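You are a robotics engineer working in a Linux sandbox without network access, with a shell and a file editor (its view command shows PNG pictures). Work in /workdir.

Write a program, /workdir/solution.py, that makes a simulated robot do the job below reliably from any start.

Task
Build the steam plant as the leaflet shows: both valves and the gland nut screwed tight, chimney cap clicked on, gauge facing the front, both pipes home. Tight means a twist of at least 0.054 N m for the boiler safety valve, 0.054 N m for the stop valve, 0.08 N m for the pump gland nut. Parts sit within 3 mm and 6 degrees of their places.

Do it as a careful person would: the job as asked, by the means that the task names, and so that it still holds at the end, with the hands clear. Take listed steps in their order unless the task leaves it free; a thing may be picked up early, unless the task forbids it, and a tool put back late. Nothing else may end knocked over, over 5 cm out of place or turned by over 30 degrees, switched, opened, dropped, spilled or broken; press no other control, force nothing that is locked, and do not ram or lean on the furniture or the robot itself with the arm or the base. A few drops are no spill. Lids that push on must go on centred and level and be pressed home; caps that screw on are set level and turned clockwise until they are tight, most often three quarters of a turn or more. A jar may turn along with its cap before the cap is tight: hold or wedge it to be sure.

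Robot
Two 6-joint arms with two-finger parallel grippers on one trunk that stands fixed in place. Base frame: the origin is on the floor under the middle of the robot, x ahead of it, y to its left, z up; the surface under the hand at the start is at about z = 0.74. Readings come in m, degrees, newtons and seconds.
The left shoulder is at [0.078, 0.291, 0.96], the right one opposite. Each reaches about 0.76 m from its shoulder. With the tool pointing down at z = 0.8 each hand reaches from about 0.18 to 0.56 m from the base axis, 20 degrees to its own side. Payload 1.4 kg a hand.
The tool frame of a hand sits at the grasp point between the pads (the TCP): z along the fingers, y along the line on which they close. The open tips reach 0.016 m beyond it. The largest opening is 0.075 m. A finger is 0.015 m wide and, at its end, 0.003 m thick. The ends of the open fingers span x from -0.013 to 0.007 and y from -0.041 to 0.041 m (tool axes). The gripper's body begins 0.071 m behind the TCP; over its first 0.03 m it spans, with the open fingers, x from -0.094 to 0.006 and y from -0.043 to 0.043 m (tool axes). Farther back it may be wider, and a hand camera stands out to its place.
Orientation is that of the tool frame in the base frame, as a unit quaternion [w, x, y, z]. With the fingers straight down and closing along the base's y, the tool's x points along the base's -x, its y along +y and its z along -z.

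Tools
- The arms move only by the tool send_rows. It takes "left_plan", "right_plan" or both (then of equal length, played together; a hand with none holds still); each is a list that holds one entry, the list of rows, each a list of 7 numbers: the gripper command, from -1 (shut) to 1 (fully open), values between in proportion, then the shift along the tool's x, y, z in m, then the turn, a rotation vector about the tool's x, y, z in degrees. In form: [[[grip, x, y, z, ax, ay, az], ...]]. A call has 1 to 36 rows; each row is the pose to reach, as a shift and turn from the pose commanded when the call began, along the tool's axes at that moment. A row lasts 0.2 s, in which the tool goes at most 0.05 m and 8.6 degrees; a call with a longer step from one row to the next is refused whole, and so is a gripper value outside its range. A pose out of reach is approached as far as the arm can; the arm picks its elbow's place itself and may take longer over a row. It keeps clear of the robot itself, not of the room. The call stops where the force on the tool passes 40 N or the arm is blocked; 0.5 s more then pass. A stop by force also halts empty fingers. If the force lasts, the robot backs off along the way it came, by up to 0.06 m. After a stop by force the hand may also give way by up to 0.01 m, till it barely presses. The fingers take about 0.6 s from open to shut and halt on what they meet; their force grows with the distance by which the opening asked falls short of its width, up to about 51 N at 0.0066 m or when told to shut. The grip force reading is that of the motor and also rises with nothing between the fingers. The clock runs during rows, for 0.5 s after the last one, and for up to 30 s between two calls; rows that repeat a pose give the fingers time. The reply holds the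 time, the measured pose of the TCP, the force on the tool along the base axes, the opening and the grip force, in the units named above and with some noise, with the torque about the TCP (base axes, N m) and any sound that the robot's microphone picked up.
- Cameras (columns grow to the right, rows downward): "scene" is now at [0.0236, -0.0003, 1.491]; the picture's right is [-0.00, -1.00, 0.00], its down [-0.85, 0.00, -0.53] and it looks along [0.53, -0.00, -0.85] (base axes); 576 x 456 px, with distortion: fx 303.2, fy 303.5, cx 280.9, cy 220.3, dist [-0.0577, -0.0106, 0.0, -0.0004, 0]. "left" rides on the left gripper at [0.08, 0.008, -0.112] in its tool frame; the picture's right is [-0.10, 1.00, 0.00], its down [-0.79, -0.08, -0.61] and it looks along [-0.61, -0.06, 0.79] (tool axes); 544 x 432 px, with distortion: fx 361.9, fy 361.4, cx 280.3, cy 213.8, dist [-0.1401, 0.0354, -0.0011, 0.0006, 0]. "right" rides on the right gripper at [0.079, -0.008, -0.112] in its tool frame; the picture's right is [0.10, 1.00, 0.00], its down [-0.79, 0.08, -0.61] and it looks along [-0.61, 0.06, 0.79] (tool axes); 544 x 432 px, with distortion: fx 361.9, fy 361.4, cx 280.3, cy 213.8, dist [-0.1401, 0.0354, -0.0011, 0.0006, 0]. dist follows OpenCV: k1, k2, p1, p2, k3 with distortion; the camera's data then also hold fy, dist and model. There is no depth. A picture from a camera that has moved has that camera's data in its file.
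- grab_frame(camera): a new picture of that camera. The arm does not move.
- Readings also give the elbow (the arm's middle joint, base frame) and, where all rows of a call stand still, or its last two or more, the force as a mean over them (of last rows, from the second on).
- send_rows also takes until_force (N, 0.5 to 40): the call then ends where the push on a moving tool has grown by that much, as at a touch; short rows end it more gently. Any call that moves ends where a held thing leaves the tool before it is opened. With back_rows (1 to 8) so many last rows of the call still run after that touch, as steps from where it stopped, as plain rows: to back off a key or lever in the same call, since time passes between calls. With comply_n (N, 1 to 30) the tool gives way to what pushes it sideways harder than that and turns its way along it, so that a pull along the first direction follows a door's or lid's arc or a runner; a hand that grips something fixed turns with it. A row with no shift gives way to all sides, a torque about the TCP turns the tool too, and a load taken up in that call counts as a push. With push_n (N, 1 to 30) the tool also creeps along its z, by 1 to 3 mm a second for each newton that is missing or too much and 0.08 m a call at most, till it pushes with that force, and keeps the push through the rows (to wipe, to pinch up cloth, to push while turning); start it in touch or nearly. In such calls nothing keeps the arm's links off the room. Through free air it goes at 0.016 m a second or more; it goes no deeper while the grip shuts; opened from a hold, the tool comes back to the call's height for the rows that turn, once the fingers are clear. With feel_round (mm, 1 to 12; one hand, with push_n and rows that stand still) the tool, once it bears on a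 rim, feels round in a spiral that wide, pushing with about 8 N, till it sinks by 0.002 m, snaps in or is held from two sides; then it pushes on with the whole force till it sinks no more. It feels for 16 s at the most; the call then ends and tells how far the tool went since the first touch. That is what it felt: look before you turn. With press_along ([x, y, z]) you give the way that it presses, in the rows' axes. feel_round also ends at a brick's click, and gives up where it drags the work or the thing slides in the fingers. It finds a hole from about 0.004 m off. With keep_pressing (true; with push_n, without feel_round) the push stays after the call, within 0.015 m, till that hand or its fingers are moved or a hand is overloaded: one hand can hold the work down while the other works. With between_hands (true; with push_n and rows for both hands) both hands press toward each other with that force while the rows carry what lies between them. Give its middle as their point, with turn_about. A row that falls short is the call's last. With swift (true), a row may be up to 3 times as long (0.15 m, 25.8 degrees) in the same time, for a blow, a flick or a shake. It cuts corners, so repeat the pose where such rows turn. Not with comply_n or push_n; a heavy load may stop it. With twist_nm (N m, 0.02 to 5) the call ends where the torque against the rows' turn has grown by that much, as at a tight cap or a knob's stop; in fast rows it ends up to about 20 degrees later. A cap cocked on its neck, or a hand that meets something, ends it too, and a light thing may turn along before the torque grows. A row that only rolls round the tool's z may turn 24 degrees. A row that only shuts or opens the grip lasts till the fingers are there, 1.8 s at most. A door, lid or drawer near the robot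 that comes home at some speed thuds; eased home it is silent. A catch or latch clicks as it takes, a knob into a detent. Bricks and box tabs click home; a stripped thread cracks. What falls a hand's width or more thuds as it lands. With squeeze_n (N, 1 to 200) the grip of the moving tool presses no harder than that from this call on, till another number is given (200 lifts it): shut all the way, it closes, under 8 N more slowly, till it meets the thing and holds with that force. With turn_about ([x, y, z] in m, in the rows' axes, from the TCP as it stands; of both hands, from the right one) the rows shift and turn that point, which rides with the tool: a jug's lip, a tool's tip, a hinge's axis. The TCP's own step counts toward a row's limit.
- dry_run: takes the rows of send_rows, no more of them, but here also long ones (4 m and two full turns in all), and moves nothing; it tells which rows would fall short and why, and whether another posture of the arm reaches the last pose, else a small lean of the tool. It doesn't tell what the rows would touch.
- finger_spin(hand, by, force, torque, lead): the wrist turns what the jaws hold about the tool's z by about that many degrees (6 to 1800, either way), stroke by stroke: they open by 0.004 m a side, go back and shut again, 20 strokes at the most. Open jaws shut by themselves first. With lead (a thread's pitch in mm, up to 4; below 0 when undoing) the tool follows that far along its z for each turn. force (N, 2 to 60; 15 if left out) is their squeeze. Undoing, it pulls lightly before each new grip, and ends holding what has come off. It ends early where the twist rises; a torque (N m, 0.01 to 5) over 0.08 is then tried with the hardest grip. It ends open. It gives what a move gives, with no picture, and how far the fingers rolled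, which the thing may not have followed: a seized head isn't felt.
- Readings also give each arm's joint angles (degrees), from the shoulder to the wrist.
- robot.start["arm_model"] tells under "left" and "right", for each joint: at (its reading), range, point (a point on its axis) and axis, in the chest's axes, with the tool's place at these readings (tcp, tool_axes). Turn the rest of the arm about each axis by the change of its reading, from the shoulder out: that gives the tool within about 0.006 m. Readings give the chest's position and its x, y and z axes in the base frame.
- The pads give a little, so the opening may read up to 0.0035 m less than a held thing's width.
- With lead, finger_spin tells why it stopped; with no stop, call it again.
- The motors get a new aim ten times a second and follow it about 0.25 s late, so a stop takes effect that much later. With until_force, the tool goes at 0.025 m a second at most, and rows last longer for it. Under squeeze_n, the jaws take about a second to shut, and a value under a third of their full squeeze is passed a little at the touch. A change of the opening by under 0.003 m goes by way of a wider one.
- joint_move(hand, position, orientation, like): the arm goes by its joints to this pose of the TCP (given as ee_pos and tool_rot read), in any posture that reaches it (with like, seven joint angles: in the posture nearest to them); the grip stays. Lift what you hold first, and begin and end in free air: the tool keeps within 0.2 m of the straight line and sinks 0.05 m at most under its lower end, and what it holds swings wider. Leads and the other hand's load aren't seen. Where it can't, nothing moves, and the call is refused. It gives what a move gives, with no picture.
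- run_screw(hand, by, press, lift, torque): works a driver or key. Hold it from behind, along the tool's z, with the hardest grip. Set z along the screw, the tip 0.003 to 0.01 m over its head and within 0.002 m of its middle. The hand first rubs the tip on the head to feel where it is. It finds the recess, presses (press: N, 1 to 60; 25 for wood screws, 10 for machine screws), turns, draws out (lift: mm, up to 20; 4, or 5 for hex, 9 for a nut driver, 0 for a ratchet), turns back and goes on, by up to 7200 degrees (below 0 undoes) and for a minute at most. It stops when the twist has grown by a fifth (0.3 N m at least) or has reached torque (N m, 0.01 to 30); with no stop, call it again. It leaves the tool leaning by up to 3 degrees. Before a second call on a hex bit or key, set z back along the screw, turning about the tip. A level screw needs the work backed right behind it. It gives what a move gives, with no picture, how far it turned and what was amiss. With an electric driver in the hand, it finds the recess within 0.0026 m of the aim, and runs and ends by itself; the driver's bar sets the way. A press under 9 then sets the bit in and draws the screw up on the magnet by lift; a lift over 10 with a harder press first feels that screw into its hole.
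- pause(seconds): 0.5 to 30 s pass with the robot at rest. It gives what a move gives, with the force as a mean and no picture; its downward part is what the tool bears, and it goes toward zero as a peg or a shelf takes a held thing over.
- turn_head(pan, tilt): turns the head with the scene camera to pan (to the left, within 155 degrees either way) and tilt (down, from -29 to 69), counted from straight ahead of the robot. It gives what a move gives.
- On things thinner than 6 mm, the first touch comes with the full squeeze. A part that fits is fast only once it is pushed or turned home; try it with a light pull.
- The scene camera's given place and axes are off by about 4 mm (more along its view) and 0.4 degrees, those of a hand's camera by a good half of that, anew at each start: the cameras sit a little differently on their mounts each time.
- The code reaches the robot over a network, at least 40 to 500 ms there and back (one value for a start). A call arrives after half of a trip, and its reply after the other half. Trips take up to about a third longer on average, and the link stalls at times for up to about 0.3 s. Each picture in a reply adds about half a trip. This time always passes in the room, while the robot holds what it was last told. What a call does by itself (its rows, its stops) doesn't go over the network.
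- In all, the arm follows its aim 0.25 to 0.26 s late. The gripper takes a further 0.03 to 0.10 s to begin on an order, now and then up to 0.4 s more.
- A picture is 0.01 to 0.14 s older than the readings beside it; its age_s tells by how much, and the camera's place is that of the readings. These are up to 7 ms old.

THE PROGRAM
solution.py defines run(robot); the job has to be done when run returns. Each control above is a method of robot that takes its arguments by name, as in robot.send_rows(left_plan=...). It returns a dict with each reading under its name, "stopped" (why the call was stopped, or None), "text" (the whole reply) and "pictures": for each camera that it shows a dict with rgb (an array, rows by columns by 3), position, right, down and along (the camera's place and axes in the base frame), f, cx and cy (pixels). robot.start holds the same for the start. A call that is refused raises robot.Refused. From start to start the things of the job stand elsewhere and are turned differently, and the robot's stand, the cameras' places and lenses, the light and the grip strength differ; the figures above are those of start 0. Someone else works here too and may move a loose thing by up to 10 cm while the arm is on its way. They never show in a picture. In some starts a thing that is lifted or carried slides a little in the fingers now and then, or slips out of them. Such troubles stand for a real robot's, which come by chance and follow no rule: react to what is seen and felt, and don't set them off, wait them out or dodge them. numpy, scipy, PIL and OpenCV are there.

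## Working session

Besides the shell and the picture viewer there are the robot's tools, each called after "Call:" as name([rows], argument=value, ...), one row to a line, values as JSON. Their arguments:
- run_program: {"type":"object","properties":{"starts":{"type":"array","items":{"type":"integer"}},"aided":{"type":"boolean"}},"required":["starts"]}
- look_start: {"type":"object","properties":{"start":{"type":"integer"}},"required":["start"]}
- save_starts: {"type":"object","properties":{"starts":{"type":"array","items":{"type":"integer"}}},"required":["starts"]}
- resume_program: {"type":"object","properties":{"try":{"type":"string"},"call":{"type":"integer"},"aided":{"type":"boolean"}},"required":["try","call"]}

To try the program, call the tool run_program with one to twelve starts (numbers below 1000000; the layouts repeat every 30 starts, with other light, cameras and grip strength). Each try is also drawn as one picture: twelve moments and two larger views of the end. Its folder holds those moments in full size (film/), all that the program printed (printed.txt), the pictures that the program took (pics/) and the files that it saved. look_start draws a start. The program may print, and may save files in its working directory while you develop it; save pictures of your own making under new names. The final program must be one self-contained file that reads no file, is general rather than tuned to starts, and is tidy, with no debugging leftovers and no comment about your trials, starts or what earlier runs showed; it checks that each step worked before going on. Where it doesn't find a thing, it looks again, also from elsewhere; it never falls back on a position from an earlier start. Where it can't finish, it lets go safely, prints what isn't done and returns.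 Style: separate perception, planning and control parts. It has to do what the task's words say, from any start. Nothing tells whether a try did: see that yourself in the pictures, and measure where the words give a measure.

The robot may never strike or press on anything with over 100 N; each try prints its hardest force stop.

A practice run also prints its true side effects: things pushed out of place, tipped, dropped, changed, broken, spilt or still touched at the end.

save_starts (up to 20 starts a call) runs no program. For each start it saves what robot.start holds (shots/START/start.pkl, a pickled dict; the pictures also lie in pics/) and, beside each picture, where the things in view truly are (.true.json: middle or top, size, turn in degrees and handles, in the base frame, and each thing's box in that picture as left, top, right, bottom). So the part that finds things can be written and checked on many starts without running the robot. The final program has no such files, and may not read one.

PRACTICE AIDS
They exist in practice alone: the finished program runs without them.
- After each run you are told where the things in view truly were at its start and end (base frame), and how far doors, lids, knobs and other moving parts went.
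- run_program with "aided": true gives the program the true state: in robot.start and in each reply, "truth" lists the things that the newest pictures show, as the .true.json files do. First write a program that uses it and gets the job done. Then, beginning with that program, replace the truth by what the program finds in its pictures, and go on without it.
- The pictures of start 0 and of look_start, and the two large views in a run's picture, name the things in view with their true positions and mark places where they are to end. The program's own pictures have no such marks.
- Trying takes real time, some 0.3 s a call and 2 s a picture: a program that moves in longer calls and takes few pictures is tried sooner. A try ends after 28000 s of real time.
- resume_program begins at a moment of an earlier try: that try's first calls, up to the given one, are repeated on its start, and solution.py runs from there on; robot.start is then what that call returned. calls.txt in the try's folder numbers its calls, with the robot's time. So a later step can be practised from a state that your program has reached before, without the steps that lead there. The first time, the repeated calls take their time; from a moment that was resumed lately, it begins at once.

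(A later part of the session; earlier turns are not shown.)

```bash
cd /workdir; cat src/24_colour.py src/26_scene.py src/28_search.py
```

```text
# =============================================================================
# Perception: what the colours of a picture speak for
# =============================================================================

# Brightness, redness and yellowness as logarithms, taken against the board's colour:
# for each material their means, spreads and correlations.
TONES = {
    BRASS: ((-0.26, 0.20, 0.47), (0.24, 0.06, 0.15), (-0.5, -0.5, 0.7)),
    COPPER: ((-0.37, 0.39, 0.26), (0.26, 0.14, 0.11), (-0.6, -0.6, 0.8)),
    BRONZE: ((-0.58, 0.36, 0.37), (0.19, 0.09, 0.10), (-0.6, -0.6, 0.85)),
    LAGGING: ((-0.96, 0.50, 0.34), (0.18, 0.08, 0.10), (-0.3, 0.2, 0.1)),
    BLACK: ((-1.20, 0.07, 0.00), (0.26, 0.06, 0.08), (0.0, 0.1, 0.7)),
    STEEL: ((0.04, 0.09, -0.02), (0.26, 0.07, 0.08), (-0.5, -0.5, 0.5)),
    MESH: ((-0.50, 0.08, 0.01), (0.15, 0.06, 0.06), (-0.2, -0.2, 0.8)),
    WHITE: ((0.22, 0.08, 0.01), (0.14, 0.03, 0.06), (0.0, 0.0, 0.7)),
    RED: ((-0.59, 0.88, 0.07), (0.17, 0.23, 0.06), (-0.6, -0.5, -0.1)),
    ENAMEL: ((-0.67, 0.82, 0.00), (0.11, 0.15, 0.03), (-0.2, -0.3, 0.0)),
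    MAT: ((-0.03, 0.00, 0.00), (0.12, 0.03, 0.03), (-0.6, -0.7, 0.8)),
    TABLE: ((0.08, 0.17, 0.18), (0.11, 0.03, 0.03), (-0.5, -0.4, 0.7)),
}
SURROUNDINGS = ((-0.02, 0, 0), (0.09, 0.02, 0.02), (-0.3, -0.3, 0.4))
TONE_AXES = np.float32([[1 / 3, 1 / 3, 1 / 3], [1, -1, 0], [0, 1, -1]]).T
PART_MATERIALS = range(RED + 1)
ODDS_SCALE = 50
USUAL_MAT = (145.0, 148.0, 128.0)


def tones(colours):
    return np.log(np.float32(colours) + 10) @ TONE_AXES


def likelihood(tone, mean, spread, links):
    """A heavy-tailed density of tones."""
    ab, ac, bc = links
    root = np.linalg.cholesky(np.array([[1, ab, ac], [ab, 1, bc], [ac, bc, 1]]) * np.outer(spread, spread))
    white = (tone - np.float32(mean)) @ np.float32(np.linalg.inv(root).T)
    return (1 + dot(white, white) / 5) ** -4 / np.float32(np.diag(root).prod())


def cover(mask, view, body):
    """Blanks a body's convex outline in a mask."""
    points = carry(inverse(view.world) @ body.world, body.shape.skin)
    points = points[points[:, 2] > 0.02]
    if len(points) > 2:
        outline = cv2.convexHull(np.int32(view.pixels(points).clip(-3000, 3000)))
        cv2.fillConvexPoly(mask, outline, 0)
        cv2.polylines(mask, [outline], True, 0, 5)


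def colour_evidence(view, scene):
    """For each pixel and material, the log odds that a part of that material shows there."""
    mat = scene.mat_tone(view)
    tone = tones(view.image) - mat
    window = 2 * int(0.07 * view.focal[0] / (view.world[2, 3] - TABLE_HEIGHT)) + 1
    around = tones(cv2.medianBlur(view.image, min(window, 151))) - mat
    ground = likelihood(tone - around, *SURROUNDINGS) + 0.3 * sum(
        likelihood(tone, *TONES[material]) for material in (MAT, TABLE))
    plate = np.ones(tone.shape[:2], np.uint8)
    cover(plate, view, scene.bedplate)
    ground += likelihood(tone, *TONES[ENAMEL]) * (1 - plate)
    odds = np.stack([likelihood(tone, *TONES[material]) for material in PART_MATERIALS], -1)
    any_part = odds.mean(-1, keepdims=True) + 0.05
    odds = (odds + 0.08 * any_part) / (0.25 * ground[..., None] + 0.4 * any_part)
    return np.int8(np.log(odds).clip(-2, 2) * ODDS_SCALE)


def open_pixels(view, bodies):
    """The mask of pixels that neither the robot nor one of the bodies takes up."""
    mask = np.ones(view.size[::-1], np.uint8)
    for body in view.screens + bodies:
        cover(mask, view, body)
    return mask

# =============================================================================
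# Perception: the scene
# =============================================================================

TABLE_HEIGHT = 0.74
BOARD_TOP = TABLE_HEIGHT + 9 * MM
BOARD, BEDPLATE, LEAFLET = board_shape(), bedplate_shape(), leaflet_shape()
HOLDER, CUP = holder_shape(), cup_shape()
BEDPLATE_ON_BOARD = shift(0.3 * MM, 35.5 * MM, 9 * MM)
LEAFLET_BY_BOARD = shift(y=0.23)
HOLDERS_ON_BOARD = {"gauge": [(-64.6, -99.6)], "wide pipe": [(-8.7, -99.8), (39.4, -99.8)],
                    "narrow pipe": [(93.4, -99.8), (127.5, -99.8)], "safety valve": [(-200, -30.5)],
                    "ram": [(190.5, 115.3)]}


def find_bedplate(view):
    """The pose of the red patch that is most like the bedplate in size."""
    red, green, blue = np.moveaxis(np.float32(view.image), 2, 0)
    mask = np.uint8((red > 1.9 * green) & (red > 1.6 * blue) & (red > 30))
    mask = cv2.morphologyEx(mask, cv2.MORPH_OPEN, np.ones((3, 3)))
    size, level = (BEDPLATE.high - BEDPLATE.low)[:2], BOARD_TOP + 7 * MM
    best, least = None, 0.08
    for contour in cv2.findContours(mask, cv2.RETR_EXTERNAL, cv2.CHAIN_APPROX_NONE)[0]:
        corners = np.float32(view.on_level(contour[:, 0], level)[:, :2])
        centre, sides, angle = cv2.minAreaRect(corners)
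        miss = abs(np.sort(sides)[::-1] - size).sum()
        if miss < least:
            yaw = (angle * DEG + (np.pi / 2 if sides[0] < sides[1] else 0)) % np.pi - np.pi
            best, least = pose(rotation(UP * yaw), (*centre, BOARD_TOP)), miss
    return best


class Scene:
    """The board with what is fixed to it, the leaflet, and the parts as last seen."""

    def __init__(self, bedplate_pose):
        self.board = Body("board", BOARD, bedplate_pose @ inverse(BEDPLATE_ON_BOARD))
        self.bedplate = Body("bedplate", BEDPLATE, BEDPLATE_ON_BOARD, self.board)
        self.leaflet = Body("leaflet", LEAFLET, LEAFLET_BY_BOARD, self.board)
        self.holders = [Body("holder", CUP if name == "ram" else HOLDER,
                             shift(x * MM, y * MM, 9 * MM), self.board)
                        for name, places in HOLDERS_ON_BOARD.items() for x, y in places]
        self.table = None
        self.parts = {}

    @classmethod
    def from_overview(cls, view):
        place = find_bedplate(view)
        if place is None:
            return None
        scene = cls(place)
        scene.board.loosen(information([0.02, 0.02, 1e-5], [1e-5, 1e-5, 5 * DEG]))
        pairs = [(view, scene.board), (view, scene.bedplate)]
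        outlines, _ = fit(pairs, [view, scene.board])
        if outlines[pairs[1]].support() < 0.4:
            return None
        scene.find_leaflet(view)
        scene.find_table(view)
        return scene

    def find_leaflet(self, view):
        """Slides the leaflet's outline over the picture, at a few headings, and fits the best."""
        trials = []
        for yaw in np.arange(-12, 13, 3) * DEG:
            self.leaflet.local = LEAFLET_BY_BOARD @ turn(UP, yaw)
            outline = Outline(view, self.leaflet)
            score = outline.slide(50, 2)
            foot = self.leaflet.world[:3, 3]
            step = view.on_level(view.project(foot) + best_shift(score), TABLE_HEIGHT)[0] - foot
            trials.append((score.max(), inverse(self.board.world) @ shift(*step) @ self.leaflet.world))
        self.leaflet.local = max(trials, key=lambda trial: trial[0])[1]
        self.leaflet.loosen(information([0.02, 0.02, 1e-5], [1e-5, 1e-5, 3 * DEG]))
        fit([(view, self.leaflet)], [self.leaflet], spreads=(3, 2, 1))
        view.forget()

    def find_table(self, view):
        """The outline of the wooden top around the board."""
        wood = likelihood(tones(view.image) - self.mat_tone(view), *TONES[TABLE]) > 30
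        wood = cv2.morphologyEx(np.uint8(wood), cv2.MORPH_OPEN, np.ones((5, 5)))
        places = [carry(self.board.world, BOARD.hull * 1.2)]
        for contour in cv2.findContours(wood, cv2.RETR_EXTERNAL, cv2.CHAIN_APPROX_SIMPLE)[0]:
            rim = view.on_level(contour[:, 0], TABLE_HEIGHT)
            if self.inset(rim, self.board).max() > -0.05:
                places.append(rim)
        self.table = ConvexHull(np.vstack(places)[:, :2]).equations

    def mat_tone(self, view):
        """The board's colour in a picture, by which the other colours are judged."""
        spots = carry(self.board.world, BOARD.skin[BOARD.skin_normal[:, 2] > 0.9])
        spots = spots[view.sees(spots, [self.bedplate])]
        if len(spots) < 15:
            return tones(USUAL_MAT)
        return tones(np.median(view.sample(view.project(spots)[None])[0], 0))

    def ground(self, places, ramp=1e-4):
        """The height of the table, the board or the bedplate under places."""
        height = np.full(places.shape[:-1], TABLE_HEIGHT)
        for body, thickness in (self.board, 9 * MM), (self.bedplate, 7.2 * MM):
            height += thickness * np.clip(0.5 + self.inset(places, body) / ramp, 0, 1)
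        return height

    def in_holder(self, name):
        """The pose of a part that stands in the holder made for it."""
        middle = np.mean(HOLDERS_ON_BOARD[name], 0) * MM
        return self.board.world @ shift(*middle, 12 * MM)

    def base_of(self, kind):
        return self.bedplate if kind.base == "bedplate" else self.parts[kind.base]

    def seat_of(self, kind):
        return self.base_of(kind).world @ kind.seat_pose

    def holder_under(self, point):
        return next((holder for holder in self.holders
                     if np.linalg.norm((point - holder.middle)[:2]) < 7 * MM), None)

    def lift_for(self, body):
        """How far a part must rise to come free of where it rests."""
        points = carry(body.world, body.shape.hull)
        holder = self.holder_under(points[points[:, 2].argmin()])
        return 15 * MM + (holder.shape.high[2] if holder else 0)

    def set_down(self, shape, place):
        """A pose raised or lowered till the part rests on the ground or in a holder."""
        points = carry(place, shape.skin if place[2, 2] < 0.999 else shape.hull)
        lowest = points[points[:, 2].argmin()]
        if self.holder_under(lowest):
            return shift(z=BOARD_TOP + 3 * MM - lowest[2]) @ place
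        return shift(z=(self.ground(points) - points[:, 2]).max()) @ place

    @staticmethod
    def inset(places, body):
        """How far inside a plate's rim the places lie."""
        local = (places[..., :2] - body.world[:2, 3]) @ body.world[:2, :2]
        return (body.shape.high[:2] - abs(local)).min(-1)

    @property
    def fixtures(self):
        return [self.board, self.bedplate] + self.holders

    def bodies(self, without=()):
        return [body for body in self.fixtures + list(self.parts.values()) if body not in without]

    def register(self, view, landmarks=None):
        """Finds the camera's true pose from the landmarks. Returns whether they bear it out."""
        landmarks = [body for body in landmarks or self.fixtures if view.may_show(body)]
        pairs, others = [(view, body) for body in landmarks], self.bodies()
        before = np.linalg.inv(view.info)
        doubt = view.focal[0] * np.sqrt(np.diag(before)[[3, 4]].max() + np.diag(before)[:2].max() / 0.1)
        if doubt > 3:
            self.aim_roughly(view, pairs, int(min(4 * doubt, MAP_MARGIN)))
        spreads = (6, 4, 2, 1, 0.7) if doubt > 3 else (2.5, 1, 0.7)
        outlines, (after,) = fit(pairs, [view], others, spreads)
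        counts = np.array([len(outline) for outline in outlines.values()])
        correction = twist_between(view.prior, view.local)
        good = (counts.sum() > 60 and correction @ view.info @ correction < 45
                and np.average([o.support() for o in outlines.values()], weights=counts) > 0.4)
        if good:
            view.learn(before, correction, after)
            view.loosen(np.linalg.inv(after))
        else:
            view.local = view.prior.copy()
        return good

    def aim_roughly(self, view, pairs, reach):
        """Turns the camera by the shift of the picture that best lays the edges onto it."""
        outlines = [Outline(*pair, self.bodies(), spacing=3) for pair in pairs]
        scores = [outline.slide(reach, 3) for outline in outlines if len(outline)]
        if scores:
            right, down = best_shift(sum(scores)) / view.focal
            view.local = view.local @ pose(rotation([down, -right, 0]))
        view.forget()

# =============================================================================
# Perception: finding the parts
# =============================================================================

VOXEL, LAYER, LAYERS = 4 * MM, 5 * MM, 18
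LEAST_QUALITY = 0.55


def shown_share(view, body, others):
    points = carry(body.world, body.shape.skin[::len(body.shape.skin) // 16])
    return view.sees(points, others).mean() if view.may_show(body) else 0.0


def best_views(views, body, others, count):
    """Views that show the body large and from different sides."""
    sights = np.array([view.world[:3, 3] - body.middle for view in views])
    worth = np.array([shown_share(view, body, others) * view.focal[0] for view in views])
    worth, chosen = worth / np.linalg.norm(sights, axis=1), []
    while len(chosen) < count and worth.max() > 0:
        chosen.append(views[worth.argmax()])
        worth *= np.minimum(angle_between(sights, sights[worth.argmax()]) / (40 * DEG), 1) ** 0.5
        worth[views.index(chosen[-1])] = 0
    return chosen


def neighbours(body, bodies, reach=0.12):
    return [other for other in bodies if other.name != body.name
            and np.linalg.norm(other.middle - body.middle) < reach + other.shape.radius < 0.3]


def edge_support(outlines):
    outlines = list(outlines)
    return sum(o.support() * len(o) for o in outlines) / (sum(map(len, outlines)) + 10)


def loosen_on_floor(scene, body, distance, angle):
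    """Frees a resting body to slide, turn and roll; over a step it may also lean."""
    rot, level = body.world[:3, :3], np.ptp(scene.ground(carry(body.world, body.shape.hull))) < MM
    turning = (angle ** 2 * (np.outer(UP, UP) + np.outer(rot[:, 2], rot[:, 2]))
               + (2 * DEG if level else angle) ** 2 * np.eye(3))
    info = information([distance, distance, MM if level else 2 * MM], 1.0)
    info[3:, 3:] = np.linalg.inv(turning)
    to_world = np.kron(np.eye(2), rot)
    to_world[:3, 3:] = cross(np.eye(3), body.middle - body.world[:3, 3]).T @ rot
    body.loosen(to_world.T @ info @ to_world)


class Judge:
    """Fits resting parts to registered views and rates the outcome by edges and colours."""

    def __init__(self, scene, views):
        self.scene, self.views = scene, views
        self.evidence = {view: colour_evidence(view, scene) for view in views}

    def colour_match(self, body, views, others):
        """The mean evidence over what the views show of a body."""
        shape, world = body.shape, body.world
        sample = slice(None, None, len(shape.skin) // 200 + 1)
        normals = shape.skin_normal[sample] @ world[:3, :3].T
        points = carry(world, shape.skin[sample]) + 0.4 * MM * normals
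        total, weights = 0.0, 1e-9
        for view in views:
            sight = view.world[:3, 3] - points
            weight = dot(normals, unit(sight)) / np.linalg.norm(sight, axis=1)
            index = np.flatnonzero(weight > 0)
            index = index[view.sees(points[index], others + [body])]
            u, v = np.int32(view.project(points[index]).T + 0.5)
            total += self.evidence[view][v, u, shape.material[sample][index]] @ weight[index]
            weights += weight[index].sum()
        return total / weights / ODDS_SCALE

    def try_pose(self, kind, place, views, others, stages):
        """Fits a part from a first pose; the body's quality tells how good it then looks."""
        body = Body(kind.name, kind.shape, place)
        for spreads in stages:
            body.local = self.scene.set_down(kind.shape, body.local)
            loosen_on_floor(self.scene, body, 6 * MM, 15 * DEG)
            outlines, _ = fit([(view, body) for view in views], [body], others, spreads, rounds=3)
        gap = abs(self.scene.set_down(kind.shape, body.local) - body.local)[2, 3]
        body.quality = (edge_support(outlines.values()) + 0.15 * self.colour_match(body, views, others)
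                        - 0.02 * max(gap / MM - 2, 0) + 0.04 * np.clip(body.local[2, 2] * 2, -1, 1))
        return body

    def variants(self, kind, place):
        """Poses that are easily mistaken for this one: spun, end for end, or leaning off the board."""
        middle = carry(place, kind.shape.middle)
        spins = np.arange(0, 360 / kind.symmetry, 30) * DEG if kind.symmetry else [0]
        ends = [place] if place[2, 2] > 0.8 else [
            place, turn(UP if place[2, 2] > -0.8 else X_AXIS, np.pi, middle) @ place]
        places = [end @ turn(UP, spin) for end in ends for spin in spins]
        inset = [self.scene.inset(middle + step * MM, self.scene.board) for step in np.eye(3)]
        if abs(inset[2]) < kind.shape.radius and place[2, 2] > 0.8:
            level = turn(unit(cross(place[:3, 2], UP)), angle_between(place[:3, 2], UP), middle) @ place
            steepest = np.arctan2(18 * MM, np.ptp(kind.shape.hull[:, 1]))
            hinge = cross(unit(np.subtract(inset, inset[2])), UP)
            places += [turn(hinge, share * steepest, middle) @ level for share in (0, 0.5, 0.9)]
        return places

    def best_of(self, kind, places):
        """The best-looking body from first poses at one site, or None if the site is hidden."""
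        probe = Body(kind.name, kind.shape, places[0])
        others = neighbours(probe, self.scene.bodies())
        views = best_views(self.views, probe, others, 4)
        if not views or max(shown_share(view, probe, others) for view in views) < 0.4:
            return None
        rough = lambda starts: by_quality(
            self.try_pose(kind, place, views[:2], others, [(5, 2.5)]) for place in starts)
        firsts = rough(places)
        seconds = by_quality(rough(self.variants(kind, firsts[0].local)) + firsts[1:])
        return by_quality(self.try_pose(kind, body.local, views, others, [(3, 1.5), (1, 0.7)])
                          for body in seconds[:3])[0]


def by_quality(bodies):
    return sorted((body for body in bodies if body), key=lambda body: -body.quality)


class Finder(Judge):
    """Searches a patch of the table for parts."""

    def __init__(self, scene, views, low, high):
        super().__init__(scene, views)
        self.grid = np.stack(np.meshgrid(*map(np.arange, low, high, [VOXEL] * 2), indexing="ij"), -1)
        self.floor = scene.ground(self.grid, ramp=30 * MM)
        self.volume = self.gather_volume()
        behind = carry(inverse(scene.leaflet.world), np.dstack([self.grid, self.floor]))
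        self.taken = (behind[..., 1] > -5 * MM) & (abs(behind[..., 0]) < LEAFLET.high[0])
        self.taken |= (self.grid @ scene.table[:, :2].T + scene.table[:, 2]).max(-1) > 10 * MM

    def gather_volume(self):
        """The views' mean evidence, by material, layer above the floor and place."""
        known = self.scene.holders + list(self.scene.parts.values())
        masks = {view: open_pixels(view, known) for view in self.views}
        volume = np.zeros((len(PART_MATERIALS), LAYERS) + self.floor.shape, np.float32)
        for layer in range(LAYERS):
            points = np.dstack([self.grid, self.floor + (layer + 0.5) * LAYER]).reshape(-1, 3)
            total, weights = np.zeros((len(points), len(volume)), np.float32), np.full(len(points), 0.5)
            for view in self.views:
                local = carry(inverse(view.world), points)
                index = np.flatnonzero(abs(local[:, :2]).max(1) < local[:, 2])
                pixels = view.pixels(local[index])
                inside = view.contains(pixels)
                index, (u, v) = index[inside], np.int32(pixels[inside].T + 0.5)
                weight = masks[view][v, u] * np.minimum(0.3 / local[index, 2], 1)
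                total[index] += self.evidence[view][v, u] * np.float32(weight[:, None] / ODDS_SCALE)
                weights[index] += weight
            volume[:, layer] = (total.T / weights).reshape((-1,) + self.floor.shape)
        return volume

    def exclude(self, body):
        """Keeps other parts out of the room that a body takes up."""
        points = carry(body.world, body.shape.skin)
        mask = np.zeros(self.floor.shape, np.uint8)
        cells = np.int32((points[:, :2] - self.grid[0, 0]) / VOXEL + 0.5)
        cv2.fillConvexPoly(mask, cv2.convexHull(cells[:, ::-1].copy()), 1)
        self.volume[:, :, mask > 0] = np.minimum(self.volume[:, :, mask > 0], -1)

    def colour_scores(self, shape, place):
        """The mean evidence for a part in this attitude, at every place of the grid."""
        shown = np.flatnonzero(shape.skin_normal @ place[2, :3] > -0.5)
        sample = np.random.default_rng(0).choice(shown, 90)
        points = carry(place, shape.skin[sample])
        layers = np.int32(points[:, 2] / LAYER).clip(0, LAYERS - 1)
        cells, pad = np.int32(np.round(points[:, :2] / VOXEL)), 20
        rows, columns = self.floor.shape
        score = np.zeros((rows + 2 * pad, columns + 2 * pad), np.float32)
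        for material, layer, (i, j) in zip(shape.material[sample], layers, pad - cells):
            score[i:i + rows, j:j + columns] += self.volume[material, layer] + 2
        return score[pad:-pad, pad:-pad] / len(sample) - 2

    def sites(self, kind):
        """Likely poses of a part, grouped by place, the best first."""
        attitudes = [place for rest in resting_poses(kind) for place in turned_poses(kind, rest, 20 * DEG)]
        found = []
        for place in attitudes:
            score = self.colour_scores(kind.shape, place) - 9 * self.taken + 0.15 * place[2, 2]
            for _ in range(5):
                i, j = np.unravel_index(score.argmax(), score.shape)
                found.append((score[i, j], shift(*self.grid[i, j], self.floor[i, j]) @ place))
                score[max(i - 6, 0):i + 7, max(j - 6, 0):j + 7] = -9
        sites = []
        for score, place in sorted(found, key=lambda entry: -entry[0]):
            middle = carry(place, kind.shape.middle)
            site = next((site for site in sites if np.linalg.norm(site[0] - middle) < 25 * MM), None)
            if site is None and score > -1.2:
                sites.append((middle, [place]))
            elif site is not None and len(site[1]) < 8:
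                site[1].append(place)
        return [places for _, places in sites[:8]]

    def find(self, kind):
        """The best-looking pose of a part, or None if nothing looks like it."""
        sites = self.sites(kind)
        if kind.name in HOLDERS_ON_BOARD:
            sites.insert(1, [self.scene.in_holder(kind.name)])
        found = []
        for count, places in enumerate(sites, 1):
            found = by_quality(found + [self.best_of(kind, places)])
            if found and found[0].quality > 1.05 - 0.07 * count:
                break
        return found[0] if found and found[0].quality > LEAST_QUALITY else None
```

```bash
cd /workdir; cat src/30_arm.py src/32_space.py src/34_route.py
```

```text
# =============================================================================
# Planning: the model of an arm
# =============================================================================

JOINT_AXES = (2, 1, 1, 1, 0, 2)
LINKS = np.array([(20, 0, 0), (0, 0, 264), (245, 0, 60), (0, 0, -74), (0, 0, 0),
                  (-44, 0, -166.3)]) * MM
FLIP = np.diag([-1.0, 1.0, -1.0])
UPPER_ARM, FOREARM = np.linalg.norm(LINKS[1]), np.linalg.norm(LINKS[2])
FOREARM_SLANT = np.arctan2(LINKS[2, 0], LINKS[2, 2])
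MASSES = (0, 1.47, 1.0, 0, 0.85, 0.9)
MASS_SHARES = (0, 0.5, 0.5, 0, 0, 0.4)
COMPLIANCE = np.array([0, 0.04, 0.02, 0.34, 1.33, 0]) * DEG
LEAST_ELBOW_BEND = 16 * DEG

# The errors of an arm: its stand (6), its joints' zeros (6) and its camera's mount (6).
STAND, ZEROS, MOUNT = slice(0, 6), slice(6, 12), slice(12, 18)
ERROR_MEAN = np.r_[0, 0, 0, 0, -0.95 * DEG, 0, np.zeros(6), 0, 0, 0, -0.3 * DEG, 0, 0]
ERROR_SPREAD = np.r_[np.array([9, 6, 5]) * MM, np.array([0.3, 0.5, 0.4]) * DEG,
                     np.array([0.4, 0.4, 0.6, 2.3, 2.3, 2.6]) * DEG,
                     np.full(3, 2.5 * MM), np.full(3, 0.25 * DEG)]


def axis_rotations(axis, angles):
    out = np.zeros(np.shape(angles) + (3, 3))
    i, j = (axis + 1) % 3, (axis + 2) % 3
    out[..., axis, axis] = 1
    out[..., i, i] = out[..., j, j] = np.cos(angles)
    out[..., j, i] = np.sin(angles)
    out[..., i, j] = -out[..., j, i]
    return out


def forward(base, angles):
    """The tool's poses, the joints' places (the TCP last) and their axes, for joint angles."""
    angles = np.asarray(angles)
    rot = np.broadcast_to(base[:3, :3], angles.shape[:-1] + (3, 3))
    places, axes = [np.broadcast_to(base[:3, 3], angles.shape[:-1] + (3,))], []
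    for joint, (axis, link) in enumerate(zip(JOINT_AXES, LINKS)):
        axes.append(rot[..., axis])
        rot = rot @ axis_rotations(axis, angles[..., joint])
        places.append(places[-1] + rot @ link)
    tool = np.zeros(angles.shape[:-1] + (4, 4))
    tool[..., :3, :3], tool[..., :3, 3], tool[..., 3, 3] = rot @ FLIP, places[-1], 1
    return tool, np.stack(places, -2), np.stack(axes, -2)


def backward(base, tools):
    """The elbow-up joint angles for tool poses; beyond reach the elbow is straight."""
    local = inverse(base) @ tools
    rot = local[..., :3, :3] @ FLIP
    wrist = local[..., :3, 3] - rot @ LINKS[5]
    yaw = np.arctan2(wrist[..., 1], wrist[..., 0])
    rot = axis_rotations(2, -yaw) @ rot
    lean = np.arctan2(rot[..., 0, 2], rot[..., 2, 2])
    out = np.hypot(wrist[..., 0], wrist[..., 1]) - LINKS[3, 2] * np.sin(lean) - LINKS[0, 0]
    up = wrist[..., 2] - LINKS[3, 2] * np.cos(lean)
    bend = np.arccos(np.clip((out ** 2 + up ** 2 - UPPER_ARM ** 2 - FOREARM ** 2)
                             / (2 * UPPER_ARM * FOREARM), -1, 1))
    shoulder = np.arctan2(out, up) - np.arctan2(FOREARM * np.sin(bend),
                                                UPPER_ARM + FOREARM * np.cos(bend))
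    elbow = bend - FOREARM_SLANT
    return np.stack([yaw, shoulder, elbow, lean - shoulder - elbow,
                     -np.arcsin(np.clip(rot[..., 1, 2], -1, 1)),
                     np.arctan2(rot[..., 1, 0], rot[..., 1, 1])], -1)


def sag(angles):
    """How far the weight of the arm bends each joint past its motor."""
    _, places, axes = forward(np.eye(4), angles)
    centres = places[..., :-1, :] + np.diff(places, axis=-2) * np.array(MASS_SHARES)[:, None]
    weights = 9.81 * np.array(MASSES)[:, None]
    moment = np.cumsum((centres * weights)[..., ::-1, :], -2)[..., ::-1, :]
    lever = moment - places[..., :-1, :] * np.cumsum(weights[::-1], 0)[::-1]
    return COMPLIANCE * dot(cross(lever, -UP), axes)


def quaternion_pose(position, quaternion):
    return pose(Rotation.from_quat(np.roll(quaternion, -1)).as_matrix(), position)


def camera_pose(picture):
    axes = np.array([picture["right"], picture["down"], picture["along"]]).T
    return pose(Rotation.from_matrix(axes).as_matrix(), picture["position"])


class ArmModel:
    """An arm as its motors read it, and the estimate of how the true arm differs from that."""

    def __init__(self, side, start):
        self.side = side
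        model = start["arm_model"][side]
        chest = camera_pose(dict(zip(("right", "down", "along"), start["chest axes"]),
                                 position=start["chest position"]))
        self.base = chest @ shift(*model["point"][0][:2], model["point"][1][2])
        ends = [self.angles(readings) for readings in np.transpose(model["range"])]
        self.low, self.high = np.minimum(*ends), np.maximum(*ends)
        self.low[2] = LEAST_ELBOW_BEND - FOREARM_SLANT
        self.mount = inverse(self.read_pose(start)) @ camera_pose(start["pictures"][side])
        self.error, self.covariance = ERROR_MEAN.copy(), np.diag(ERROR_SPREAD ** 2)

    def angles(self, readings):
        sign = 1 if self.side == "left" else -1
        return ((np.delete(readings, 2) - [0, 0, 90, 90, 90, 0]) * [-sign, 1, 1, 1, sign, sign]) * DEG

    def read_pose(self, reply):
        return quaternion_pose(reply[self.side + "_ee_pos"], reply[self.side + "_tool_rot"])

    def read_angles(self, reply):
        """The joint angles, refined by the more finely rounded tool position."""
        angles = self.angles(reply[self.side + "_joint angles"])
        tool, places, axes = forward(self.base, angles)
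        lever = cross(axes, places[-1] - places[:-1]).T
        miss = reply[self.side + "_ee_pos"] - tool[:3, 3]
        return angles + lever.T @ np.linalg.solve(lever @ lever.T + 0.005 * np.eye(3), miss)

    def chain(self, angles, error=None):
        error = self.error if error is None else error
        return forward(self.base @ twist_to_pose(error[STAND]), angles + error[ZEROS] + sag(angles))

    def tool(self, angles):
        """The true pose of the tool at these motor angles."""
        return self.chain(angles)[0]

    def solve(self, tools, exact=True):
        """The motor angles that truly bring the tool to these poses."""
        angles = backward(self.base @ twist_to_pose(self.error[STAND]), tools)
        return angles - self.error[ZEROS] - (sag(angles) if exact else 0)

    def leeway(self, angles):
        """The distance to the nearest joint limit; below zero a pose is out of reach."""
        low = self.low - self.error[ZEROS] * [0, 0, 1, 0, 0, 0]
        return np.minimum(angles - low, self.high - angles).min(-1)

    def camera_mount(self, error=None):
        return self.mount @ twist_to_pose((self.error if error is None else error)[MOUNT])

    def camera(self, angles, error=None):
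        return self.chain(angles, error)[0] @ self.camera_mount(error)

    def expect(self, predict):
        """A pose that depends on the errors, its derivative by them and its covariance."""
        centre, step = predict(self.error), 1e-5
        jacobian = np.transpose([twist_between(centre, predict(self.error + step * one)) / step
                                 for one in np.eye(len(self.error))])
        return centre, jacobian, jacobian @ self.covariance @ jacobian.T

    def learn(self, jacobian, spread, correction, remaining):
        """Takes in a pose that a fit moved by correction, from covariance spread to remaining."""
        gain = self.covariance @ jacobian.T @ np.linalg.inv(spread)
        self.error = self.error + gain @ correction
        self.covariance = self.covariance - gain @ (spread - remaining) @ gain.T

# =============================================================================
# Planning: free space and paths
# =============================================================================

CELL = 1.5 * MM
MAP_LOW, MAP_SIZE = np.array([0.15, -0.75]), np.array([620, 1040])
MARGINS = np.array([0, 1, 2, 4, 8, 14]) * CELL
TRANSIT_MARGIN = MARGINS[-1]
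FINGERS = {side: finger_shape(side) for side in (1, -1)}
SLIDERS = {side: slider_shape(side) for side in (1, -1)}
PALM, CAMERA = palm_shape(), camera_shape()


def thinned(points, step):
    return points[np.unique(np.floor(points / step), axis=0, return_index=True)[1]]


def padded(shape):
    return thinned(shape.skin + 4 * MM * shape.skin_normal, 14 * MM)


FINGER_CLOUD = np.vstack([FINGERS[1].hull, thinned(FINGERS[1].skin[FINGERS[1].skin[:, 2] > -0.02], 5 * MM),
                          thinned(FINGERS[1].skin[FINGERS[1].skin[:, 2] <= -0.02], 10 * MM)])
PALM_CLOUD, CAMERA_CLOUD, SLIDER_CLOUD = padded(PALM), padded(CAMERA), padded(SLIDERS[1])


def gripper_cloud(model, opening):
    """Points on the gripper and its camera, in the tool frame."""
    half = np.vstack([FINGER_CLOUD, SLIDER_CLOUD[SLIDER_CLOUD[:, 1] > 0]]) + Y_AXIS * opening / 2
    return np.vstack([half, half * [1, -1, 1], PALM_CLOUD, carry(model.mount, CAMERA_CLOUD)])


def arm_balls(model, angles):
    """Centres and radii of balls that enclose an arm."""
    tool, places, _ = model.chain(angles)
    links = [places[..., i, :] * (1 - share) + places[..., i + 1, :] * share
             for i in (1, 2) for share in (0.25, 0.5, 0.75, 1)] + [places[..., 4, :]]
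    local = np.array([(-44, 0, -125), (-70, 30, -78), (-70, -30, -78), (-15, 30, -78), (-15, -30, -78),
                      (-25, 0, -35), (0, 0, -5), (40, 0, -118), (87, 0, -121)]) * MM
    gripper = local @ np.swapaxes(tool[..., :3, :3], -1, -2) + tool[..., None, :3, 3]
    radii = np.array([55] * 9 + [45, 38, 38, 38, 38, 55, 42, 15, 26]) * MM
    return np.concatenate([np.stack(links, -2), gripper], -2), radii


def arm_gap(model, angles, other_model, other_angles):
    """The least distance between two arms."""
    (ours, our_radii), (theirs, their_radii) = arm_balls(model, angles), arm_balls(other_model, other_angles)
    apart = np.linalg.norm(ours[..., None, :] - theirs, axis=-1)
    return (apart - our_radii[:, None] - their_radii).min((-1, -2))


class Space:
    """Height maps of the things on the table, grown by each of the margins."""

    def __init__(self, scene, without=()):
        self.things = scene.holders + [scene.leaflet] + [b for b in scene.parts.values() if b not in without]
        pins = BEDPLATE.skin[BEDPLATE.skin[:, 2] > 8 * MM]
        points = np.vstack([carry(body.world, body.shape.skin) for body in self.things]
                           + [carry(scene.bedplate.world, pins)])
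        heights = np.zeros(MAP_SIZE, np.float32)
        np.maximum.at(heights.reshape(-1), self.cells(points), points[:, 2])
        self.maps = []
        for step in np.round(np.diff(MARGINS) / CELL).astype(int):
            disc = cv2.getStructuringElement(cv2.MORPH_ELLIPSE, (2 * step + 1,) * 2)
            heights = cv2.dilate(heights, disc) + np.float32(step * CELL)
            self.maps.append(heights.reshape(-1))
        grid = np.stack(np.meshgrid(*map(np.arange, MAP_SIZE // 2), indexing="ij"), -1) * 2 * CELL
        floor = cv2.dilate(np.float32(scene.ground(grid + MAP_LOW + CELL)), np.ones((3, 3)))
        self.floor = np.kron(floor, np.ones((2, 2), np.float32)).reshape(-1)

    @staticmethod
    def cells(points):
        row, column = (np.int32((points[..., i] - MAP_LOW[i]) / CELL).clip(0, MAP_SIZE[i] - 1) for i in (0, 1))
        return row * MAP_SIZE[1] + column

    def measure(self, poses, cloud):
        """For each pose of a point cloud, the margin it keeps from things and its height over the floor."""
        margins, heights = [np.zeros(0)], [np.zeros(0)]
        for first in range(0, len(poses), 300):
            batch = np.float32(poses[first:first + 300])
            points = np.float32(cloud) @ np.swapaxes(batch[:, :3, :3], 1, 2) + batch[:, None, :3, 3]
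            cells, z = self.cells(points).reshape(-1), points[..., 2].reshape(-1)
            level, near = np.full(len(batch), len(self.maps)), np.arange(len(z))
            for i in reversed(range(len(self.maps))):
                near = near[z[near] < self.maps[i][cells[near]]]
                level[near // len(cloud)] = i
            margins.append(MARGINS[level])
            heights.append((z - self.floor[cells]).reshape(len(batch), -1).min(1))
        return np.concatenate(margins), np.concatenate(heights)

    def room(self, poses, cloud):
        return np.minimum(*self.measure(poses, cloud))


def fine_path(corners, step=1.5 * DEG):
    return np.vstack([corners[0]] + [np.linspace(a, b, int(abs(b - a).max() / step) + 2)[1:]
                                     for a, b in zip(corners, corners[1:])])


def plan_path(space, model, start, goal, cloud, other_model, other_angles):
    """Joint angles that lead from start to goal clear of things and of the other arm, or None."""
    ends = np.array([start, goal])
    end_tools = model.tool(ends)
    end_room = space.room(end_tools, cloud).clip(0) - MM
    least_gap = min(0.03, arm_gap(model, ends, other_model, other_angles).min() - 5 * MM)

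    def clear(corners):
        path = fine_path(corners)
        tools = model.tool(path)
        away = np.linalg.norm(tools[:, None, :3, 3] - end_tools[:, :3, 3], axis=2)
        away += 0.1 * abs(path[:, None] - ends).max(2)
        needed = (end_room + 0.2 * np.maximum(away - 0.02, 0)).min(1).clip(max=TRANSIT_MARGIN - MM)
        return ((space.room(tools, cloud) >= needed).all()
                and arm_gap(model, path, other_model, other_angles).min() > least_gap)

    def raised(angles):
        """The arm lifted by its shoulder, and drawn in by its elbow."""
        options = [angles + np.array([0, -up - pull, pull, -0.3 * pull, 0, 0]) * DEG
                   for up, pull in ((0, 0), (5, 0), (10, 0), (18, 0), (28, 0), (8, 15), (15, 25), (25, 30))]
        return [via for via in options[1:] if model.leeway(via) > DEG and clear([angles, via])] + [angles]

    routes = [[start, a, b, goal] for a, b in itertools.product(raised(start), raised(goal))]
    routes.sort(key=lambda route: abs(np.diff(route, axis=0)[:, :4]).max(1).sum())
    for route in routes:
        if clear(route[1:3]):
            return fine_path(route)
    rng = np.random.default_rng(0)
    for _ in range(150):
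        route = list(routes[rng.integers(len(routes))])
        route.insert(2, ends.mean(0) + rng.normal([0, -25, 10, 0, 0, 0], 20) * DEG)
        if model.leeway(route[2]) > DEG and clear(route[1:4]):
            return fine_path(route)
    return None

# =============================================================================
# Planning: grasps, and routes from grasp to grasp
# =============================================================================

WIDEST = 75 * MM
JAW_PLAY = 6 * MM
PAD_X = -2 * MM
BACK_OFF = 30 * MM
SPINS, PITCHES = np.arange(0, 360, 15), np.arange(-180, 180, 10)
ROOM_COST = (np.inf, 3.0, 1.2, 0.4, 0.1, 0.0)
TRANSFER_COST = 3.0
FIRST_STROKE = 45 * DEG


def open_for(width):
    return np.minimum(width + 2 * JAW_PLAY, WIDEST)


class Grasps:
    """The tool's poses on a part. Those of one family hold it alike, as it is round."""

    def __init__(self, kind):
        poses, rows = [], []
        for number, grip in enumerate(kind.grips):
            frame = pose(basis(grip.axis), np.array(grip.at) * MM)
            for spin, pitch in itertools.product(grip.spins or SPINS, PITCHES):
                poses.append(frame @ pose(tool_rotation(spin * DEG, pitch * DEG))
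                             @ shift(-PAD_X, 0, -grip.depth * MM))
                family = number * 1000 + pitch if kind.symmetry == ROUND else len(rows)
                rows.append((grip.width * MM, grip.cost, family))
        poses, rows = np.array(poses), np.array(rows)
        skin = thinned(kind.shape.skin, 3 * MM)
        fits = np.array([self.fits(carry(inverse(tool), skin), width)
                         for tool, width in zip(poses, rows[:, 0])])
        self.poses, (self.width, self.cost, family) = poses[fits], rows[fits].T
        self.family = np.unique(family, return_inverse=True)[1]

    @staticmethod
    def fits(points, width):
        """Whether the jaws close on the part and nothing else of it is in the gripper's way."""
        x, y, z = points[:, 0] / MM, abs(points[:, 1]) / MM, points[:, 2] / MM
        back = np.interp(z, (-55, -13, 16), (-63, -31, -9))
        outer = open_for(width) / 2 / MM + np.interp(z, (-55, -13, 16), (26, 9, 5))
        finger = (z < 17.5) & (x > back) & (x < 9) & (y > width / 2 / MM + 1.2) & (y < outer)
        return not (finger | (z < -58) & (x < 12)).any()


@dataclass
class Station:
    """A pose where a part may be picked or put; it is entered from lift above."""
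    place: np.ndarray
    lift: float = 15 * MM
    entry: float = 0.0
    cost: float = 0.0
    final: bool = False
    stroke: float = 0.0
    prices: np.ndarray = None
    checked: bool = False


@dataclass
class Leg:
    """One transfer: a hand, the tool's poses on the part at either end, and where the part goes."""
    hand: object
    pick: np.ndarray
    put: np.ndarray
    width: float
    station: Station


def posture_cost(model, angles):
    leeway = model.leeway(angles) / DEG
    cost = (2 * (1 - leeway / 16).clip(0) ** 2 + (angles[..., 4] / (55 * DEG)) ** 2
            + 0.5 * (angles[..., 5] / (100 * DEG)) ** 2)
    return np.where(leeway > 3, cost, np.inf)


def room_cost(space, tools, cloud):
    margin, height = space.measure(tools, cloud)
    return np.where(height > 0.8 * MM, np.take(ROOM_COST, np.searchsorted(MARGINS, margin)), np.inf)


class Router:
    """Finds the cheapest chain of transfers that takes a part to its seat."""

    def __init__(self, scene, hands, kind):
        self.scene, self.hands, self.kind, self.grasps = scene, hands, kind, Grasps(kind)

    def seats(self):
        kind = self.kind
        seat = self.scene.seat_of(kind)
        return [Station(seat @ twin, (kind.entry + 12) * MM, kind.entry * MM, final=True,
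                        stroke=FIRST_STROKE * (kind.torque > 0)) for twin in kind.twins]

    def stopovers(self, body, space):
        """Where the part could be put down to be gripped anew: free spots of the board, or its holder."""
        kind, scene = self.kind, self.scene
        rests = resting_poses(kind)
        stations, attitudes = [], turned_poses(kind, rests[0], 30 * DEG) * kind.stands
        if body.world[2, 2] < 0.7 and len(rests) > 1:
            lying = [rest for rest in rests if abs(rest[2, 2]) < 0.7] or rests[1:]
            nearest = max(lying, key=lambda rest: rest[2, :3] @ body.world[2, :3])
            attitudes += turned_poses(kind, nearest, 30 * DEG)
        if kind.name in HOLDERS_ON_BOARD and not kind.stands:
            depth = (CUP if kind.name == "ram" else HOLDER).high[2] - 3 * MM
            headings = np.arange(0, 360, 180 if kind.symmetry == 2 else 15 if kind.symmetry else 360)
            stations += [Station(scene.in_holder(kind.name) @ turn(UP, angle * DEG), depth + 12 * MM,
                                 depth, cost=1.5) for angle in headings]
        for spot, cost in self.free_spots(space):
            stations += [Station(shift(*spot) @ attitude, cost=cost + (attitude[2, 2] < 0.9))
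                         for attitude in attitudes]
        return stations

    def free_spots(self, space):
        reach = np.ptp(self.kind.shape.hull, axis=0)[:2 if self.kind.stands else 3].max() / 2
        grid = np.array(list(itertools.product(np.arange(-34, 35), np.arange(-14, 15), [0.9]))) * 0.01
        spots = carry(self.scene.board.world, grid)
        spots = spots[(self.scene.inset(spots, self.scene.board) > reach + 8 * MM)
                      & (self.scene.inset(spots, self.scene.bedplate) < -reach - 8 * MM)]
        things = np.vstack([carry(body.world, body.shape.skin[::4]) for body in space.things])
        free = cKDTree(things[:, :2]).query(spots[:, :2])[0] - reach
        chosen = []
        while free.max() > 12 * MM and len(chosen) < 14:
            best = np.argmax(free.clip(max=0.045) - 0.1 * spots[:, 0] * (free > 12 * MM) + (free > 12 * MM))
            chosen.append((spots[best], 30 * max(0.04 - free[best], 0)))
            free[np.linalg.norm(spots - spots[best], axis=1) < 0.07] = 0
        return chosen

    def price(self, station):
        """The cost of each grasp at a station for each hand, as far as the arm's reach decides."""
        tools = station.place @ self.grasps.poses
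        lean = np.arccos(-tools[:, 2, 2].clip(-1, 1))
        station.prices = np.full((len(self.hands), len(tools)), np.inf)
        for hand, prices in zip(self.hands, station.prices):
            index = np.flatnonzero((lean < 92 * DEG) & (tools[:, 2, 3] + 0.2 * tools[:, 2, 0] > 0.6))
            prices[index] = self.grasps.cost[index] / 2 + station.cost / 2 + (
                (lean[index] / (50 * DEG)) ** 2 * (1 if station.entry else 0.3))
            for moved in self.sweep(station, tools):
                index = index[np.isfinite(prices[index])]
                angles = hand.model.solve(moved[index], exact=False)
                prices[index] += posture_cost(hand.model, angles) / 3

    @staticmethod
    def sweep(station, tools):
        poses = [tools, tools @ shift(z=-BACK_OFF), shift(z=station.lift) @ tools]
        if station.stroke:
            poses.append(turn(UP, -station.stroke, station.place[:3, 3]) @ tools)
        return poses

    def check(self, station, space):
        """Adds to a station's prices what the things around it cost."""
        tools = station.place @ self.grasps.poses
        for (hand, prices), width in itertools.product(zip(self.hands, station.prices),
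                                                       np.unique(self.grasps.width)):
            cloud = gripper_cloud(hand.model, open_for(width))
            worst = np.zeros(len(tools))
            for moved in self.sweep(station, tools)[::-1]:
                index = np.flatnonzero(np.isfinite(prices + worst) & (self.grasps.width == width))
                worst[index] = np.maximum(worst[index], room_cost(space, moved[index], cloud))
            prices += worst
        station.checked = True

    def cheapest(self, stations):
        """The cheapest chain from the first station to a seat, as (hand, family, station) steps."""
        order = np.argsort(self.grasps.family, kind="stable")
        starts = np.flatnonzero(np.diff(self.grasps.family[order], prepend=-1))
        prices = np.array([np.minimum.reduceat(station.prices[:, order], starts, axis=1).ravel()
                           for station in stations])
        value = np.array([0 if station.final else np.inf for station in stations])
        for _ in range(4):
            onward = prices[1:] + value[1:, None] + TRANSFER_COST
            value = np.minimum(value, (prices + onward.min(0)).min(1))
        chain, here = [], 0
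        while np.isfinite(value[0]) and not stations[here].final and len(chain) < 4:
            choice = np.argmin(prices[here] + onward.min(0))
            here = 1 + onward[:, choice].argmin()
            chain.append((*divmod(choice, len(starts)), stations[here]))
        return value[0], chain

    def first_leg(self, body, barred=()):
        """The first transfer of the cheapest route, leaving out picks like those that failed."""
        space = Space(self.scene, [body])
        stations = [Station(body.world, self.scene.lift_for(body))] + self.seats()
        for station in stations:
            self.price(station)
            self.check(station, space)
        for hand, tool in barred:
            alike = (body.world @ self.grasps.poses)[:, :3, :3].reshape(-1, 9) @ tool[:3, :3].ravel() > 2.9
            stations[0].prices[self.hands.index(hand), alike] += 4
        cost, chain = self.cheapest(stations)
        if cost > 2.4 * TRANSFER_COST:
            for station in self.stopovers(body, space):
                self.price(station)
                stations.append(station)
            cost, chain = self.cheapest(stations)
            while any(not station.checked for _, _, station in chain):
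                for _, _, station in chain:
                    if not station.checked:
                        self.check(station, space)
                cost, chain = self.cheapest(stations)
        self.last = cost, chain, stations
        if not chain:
            return None
        hand, family, station = chain[0]
        pick, put = (np.argmin(end.prices[hand] + np.where(self.grasps.family == family, 0, np.inf))
                     for end in (stations[0], station))
        return Leg(self.hands[hand], self.grasps.poses[pick], self.grasps.poses[put],
                   self.grasps.width[pick], station)
```

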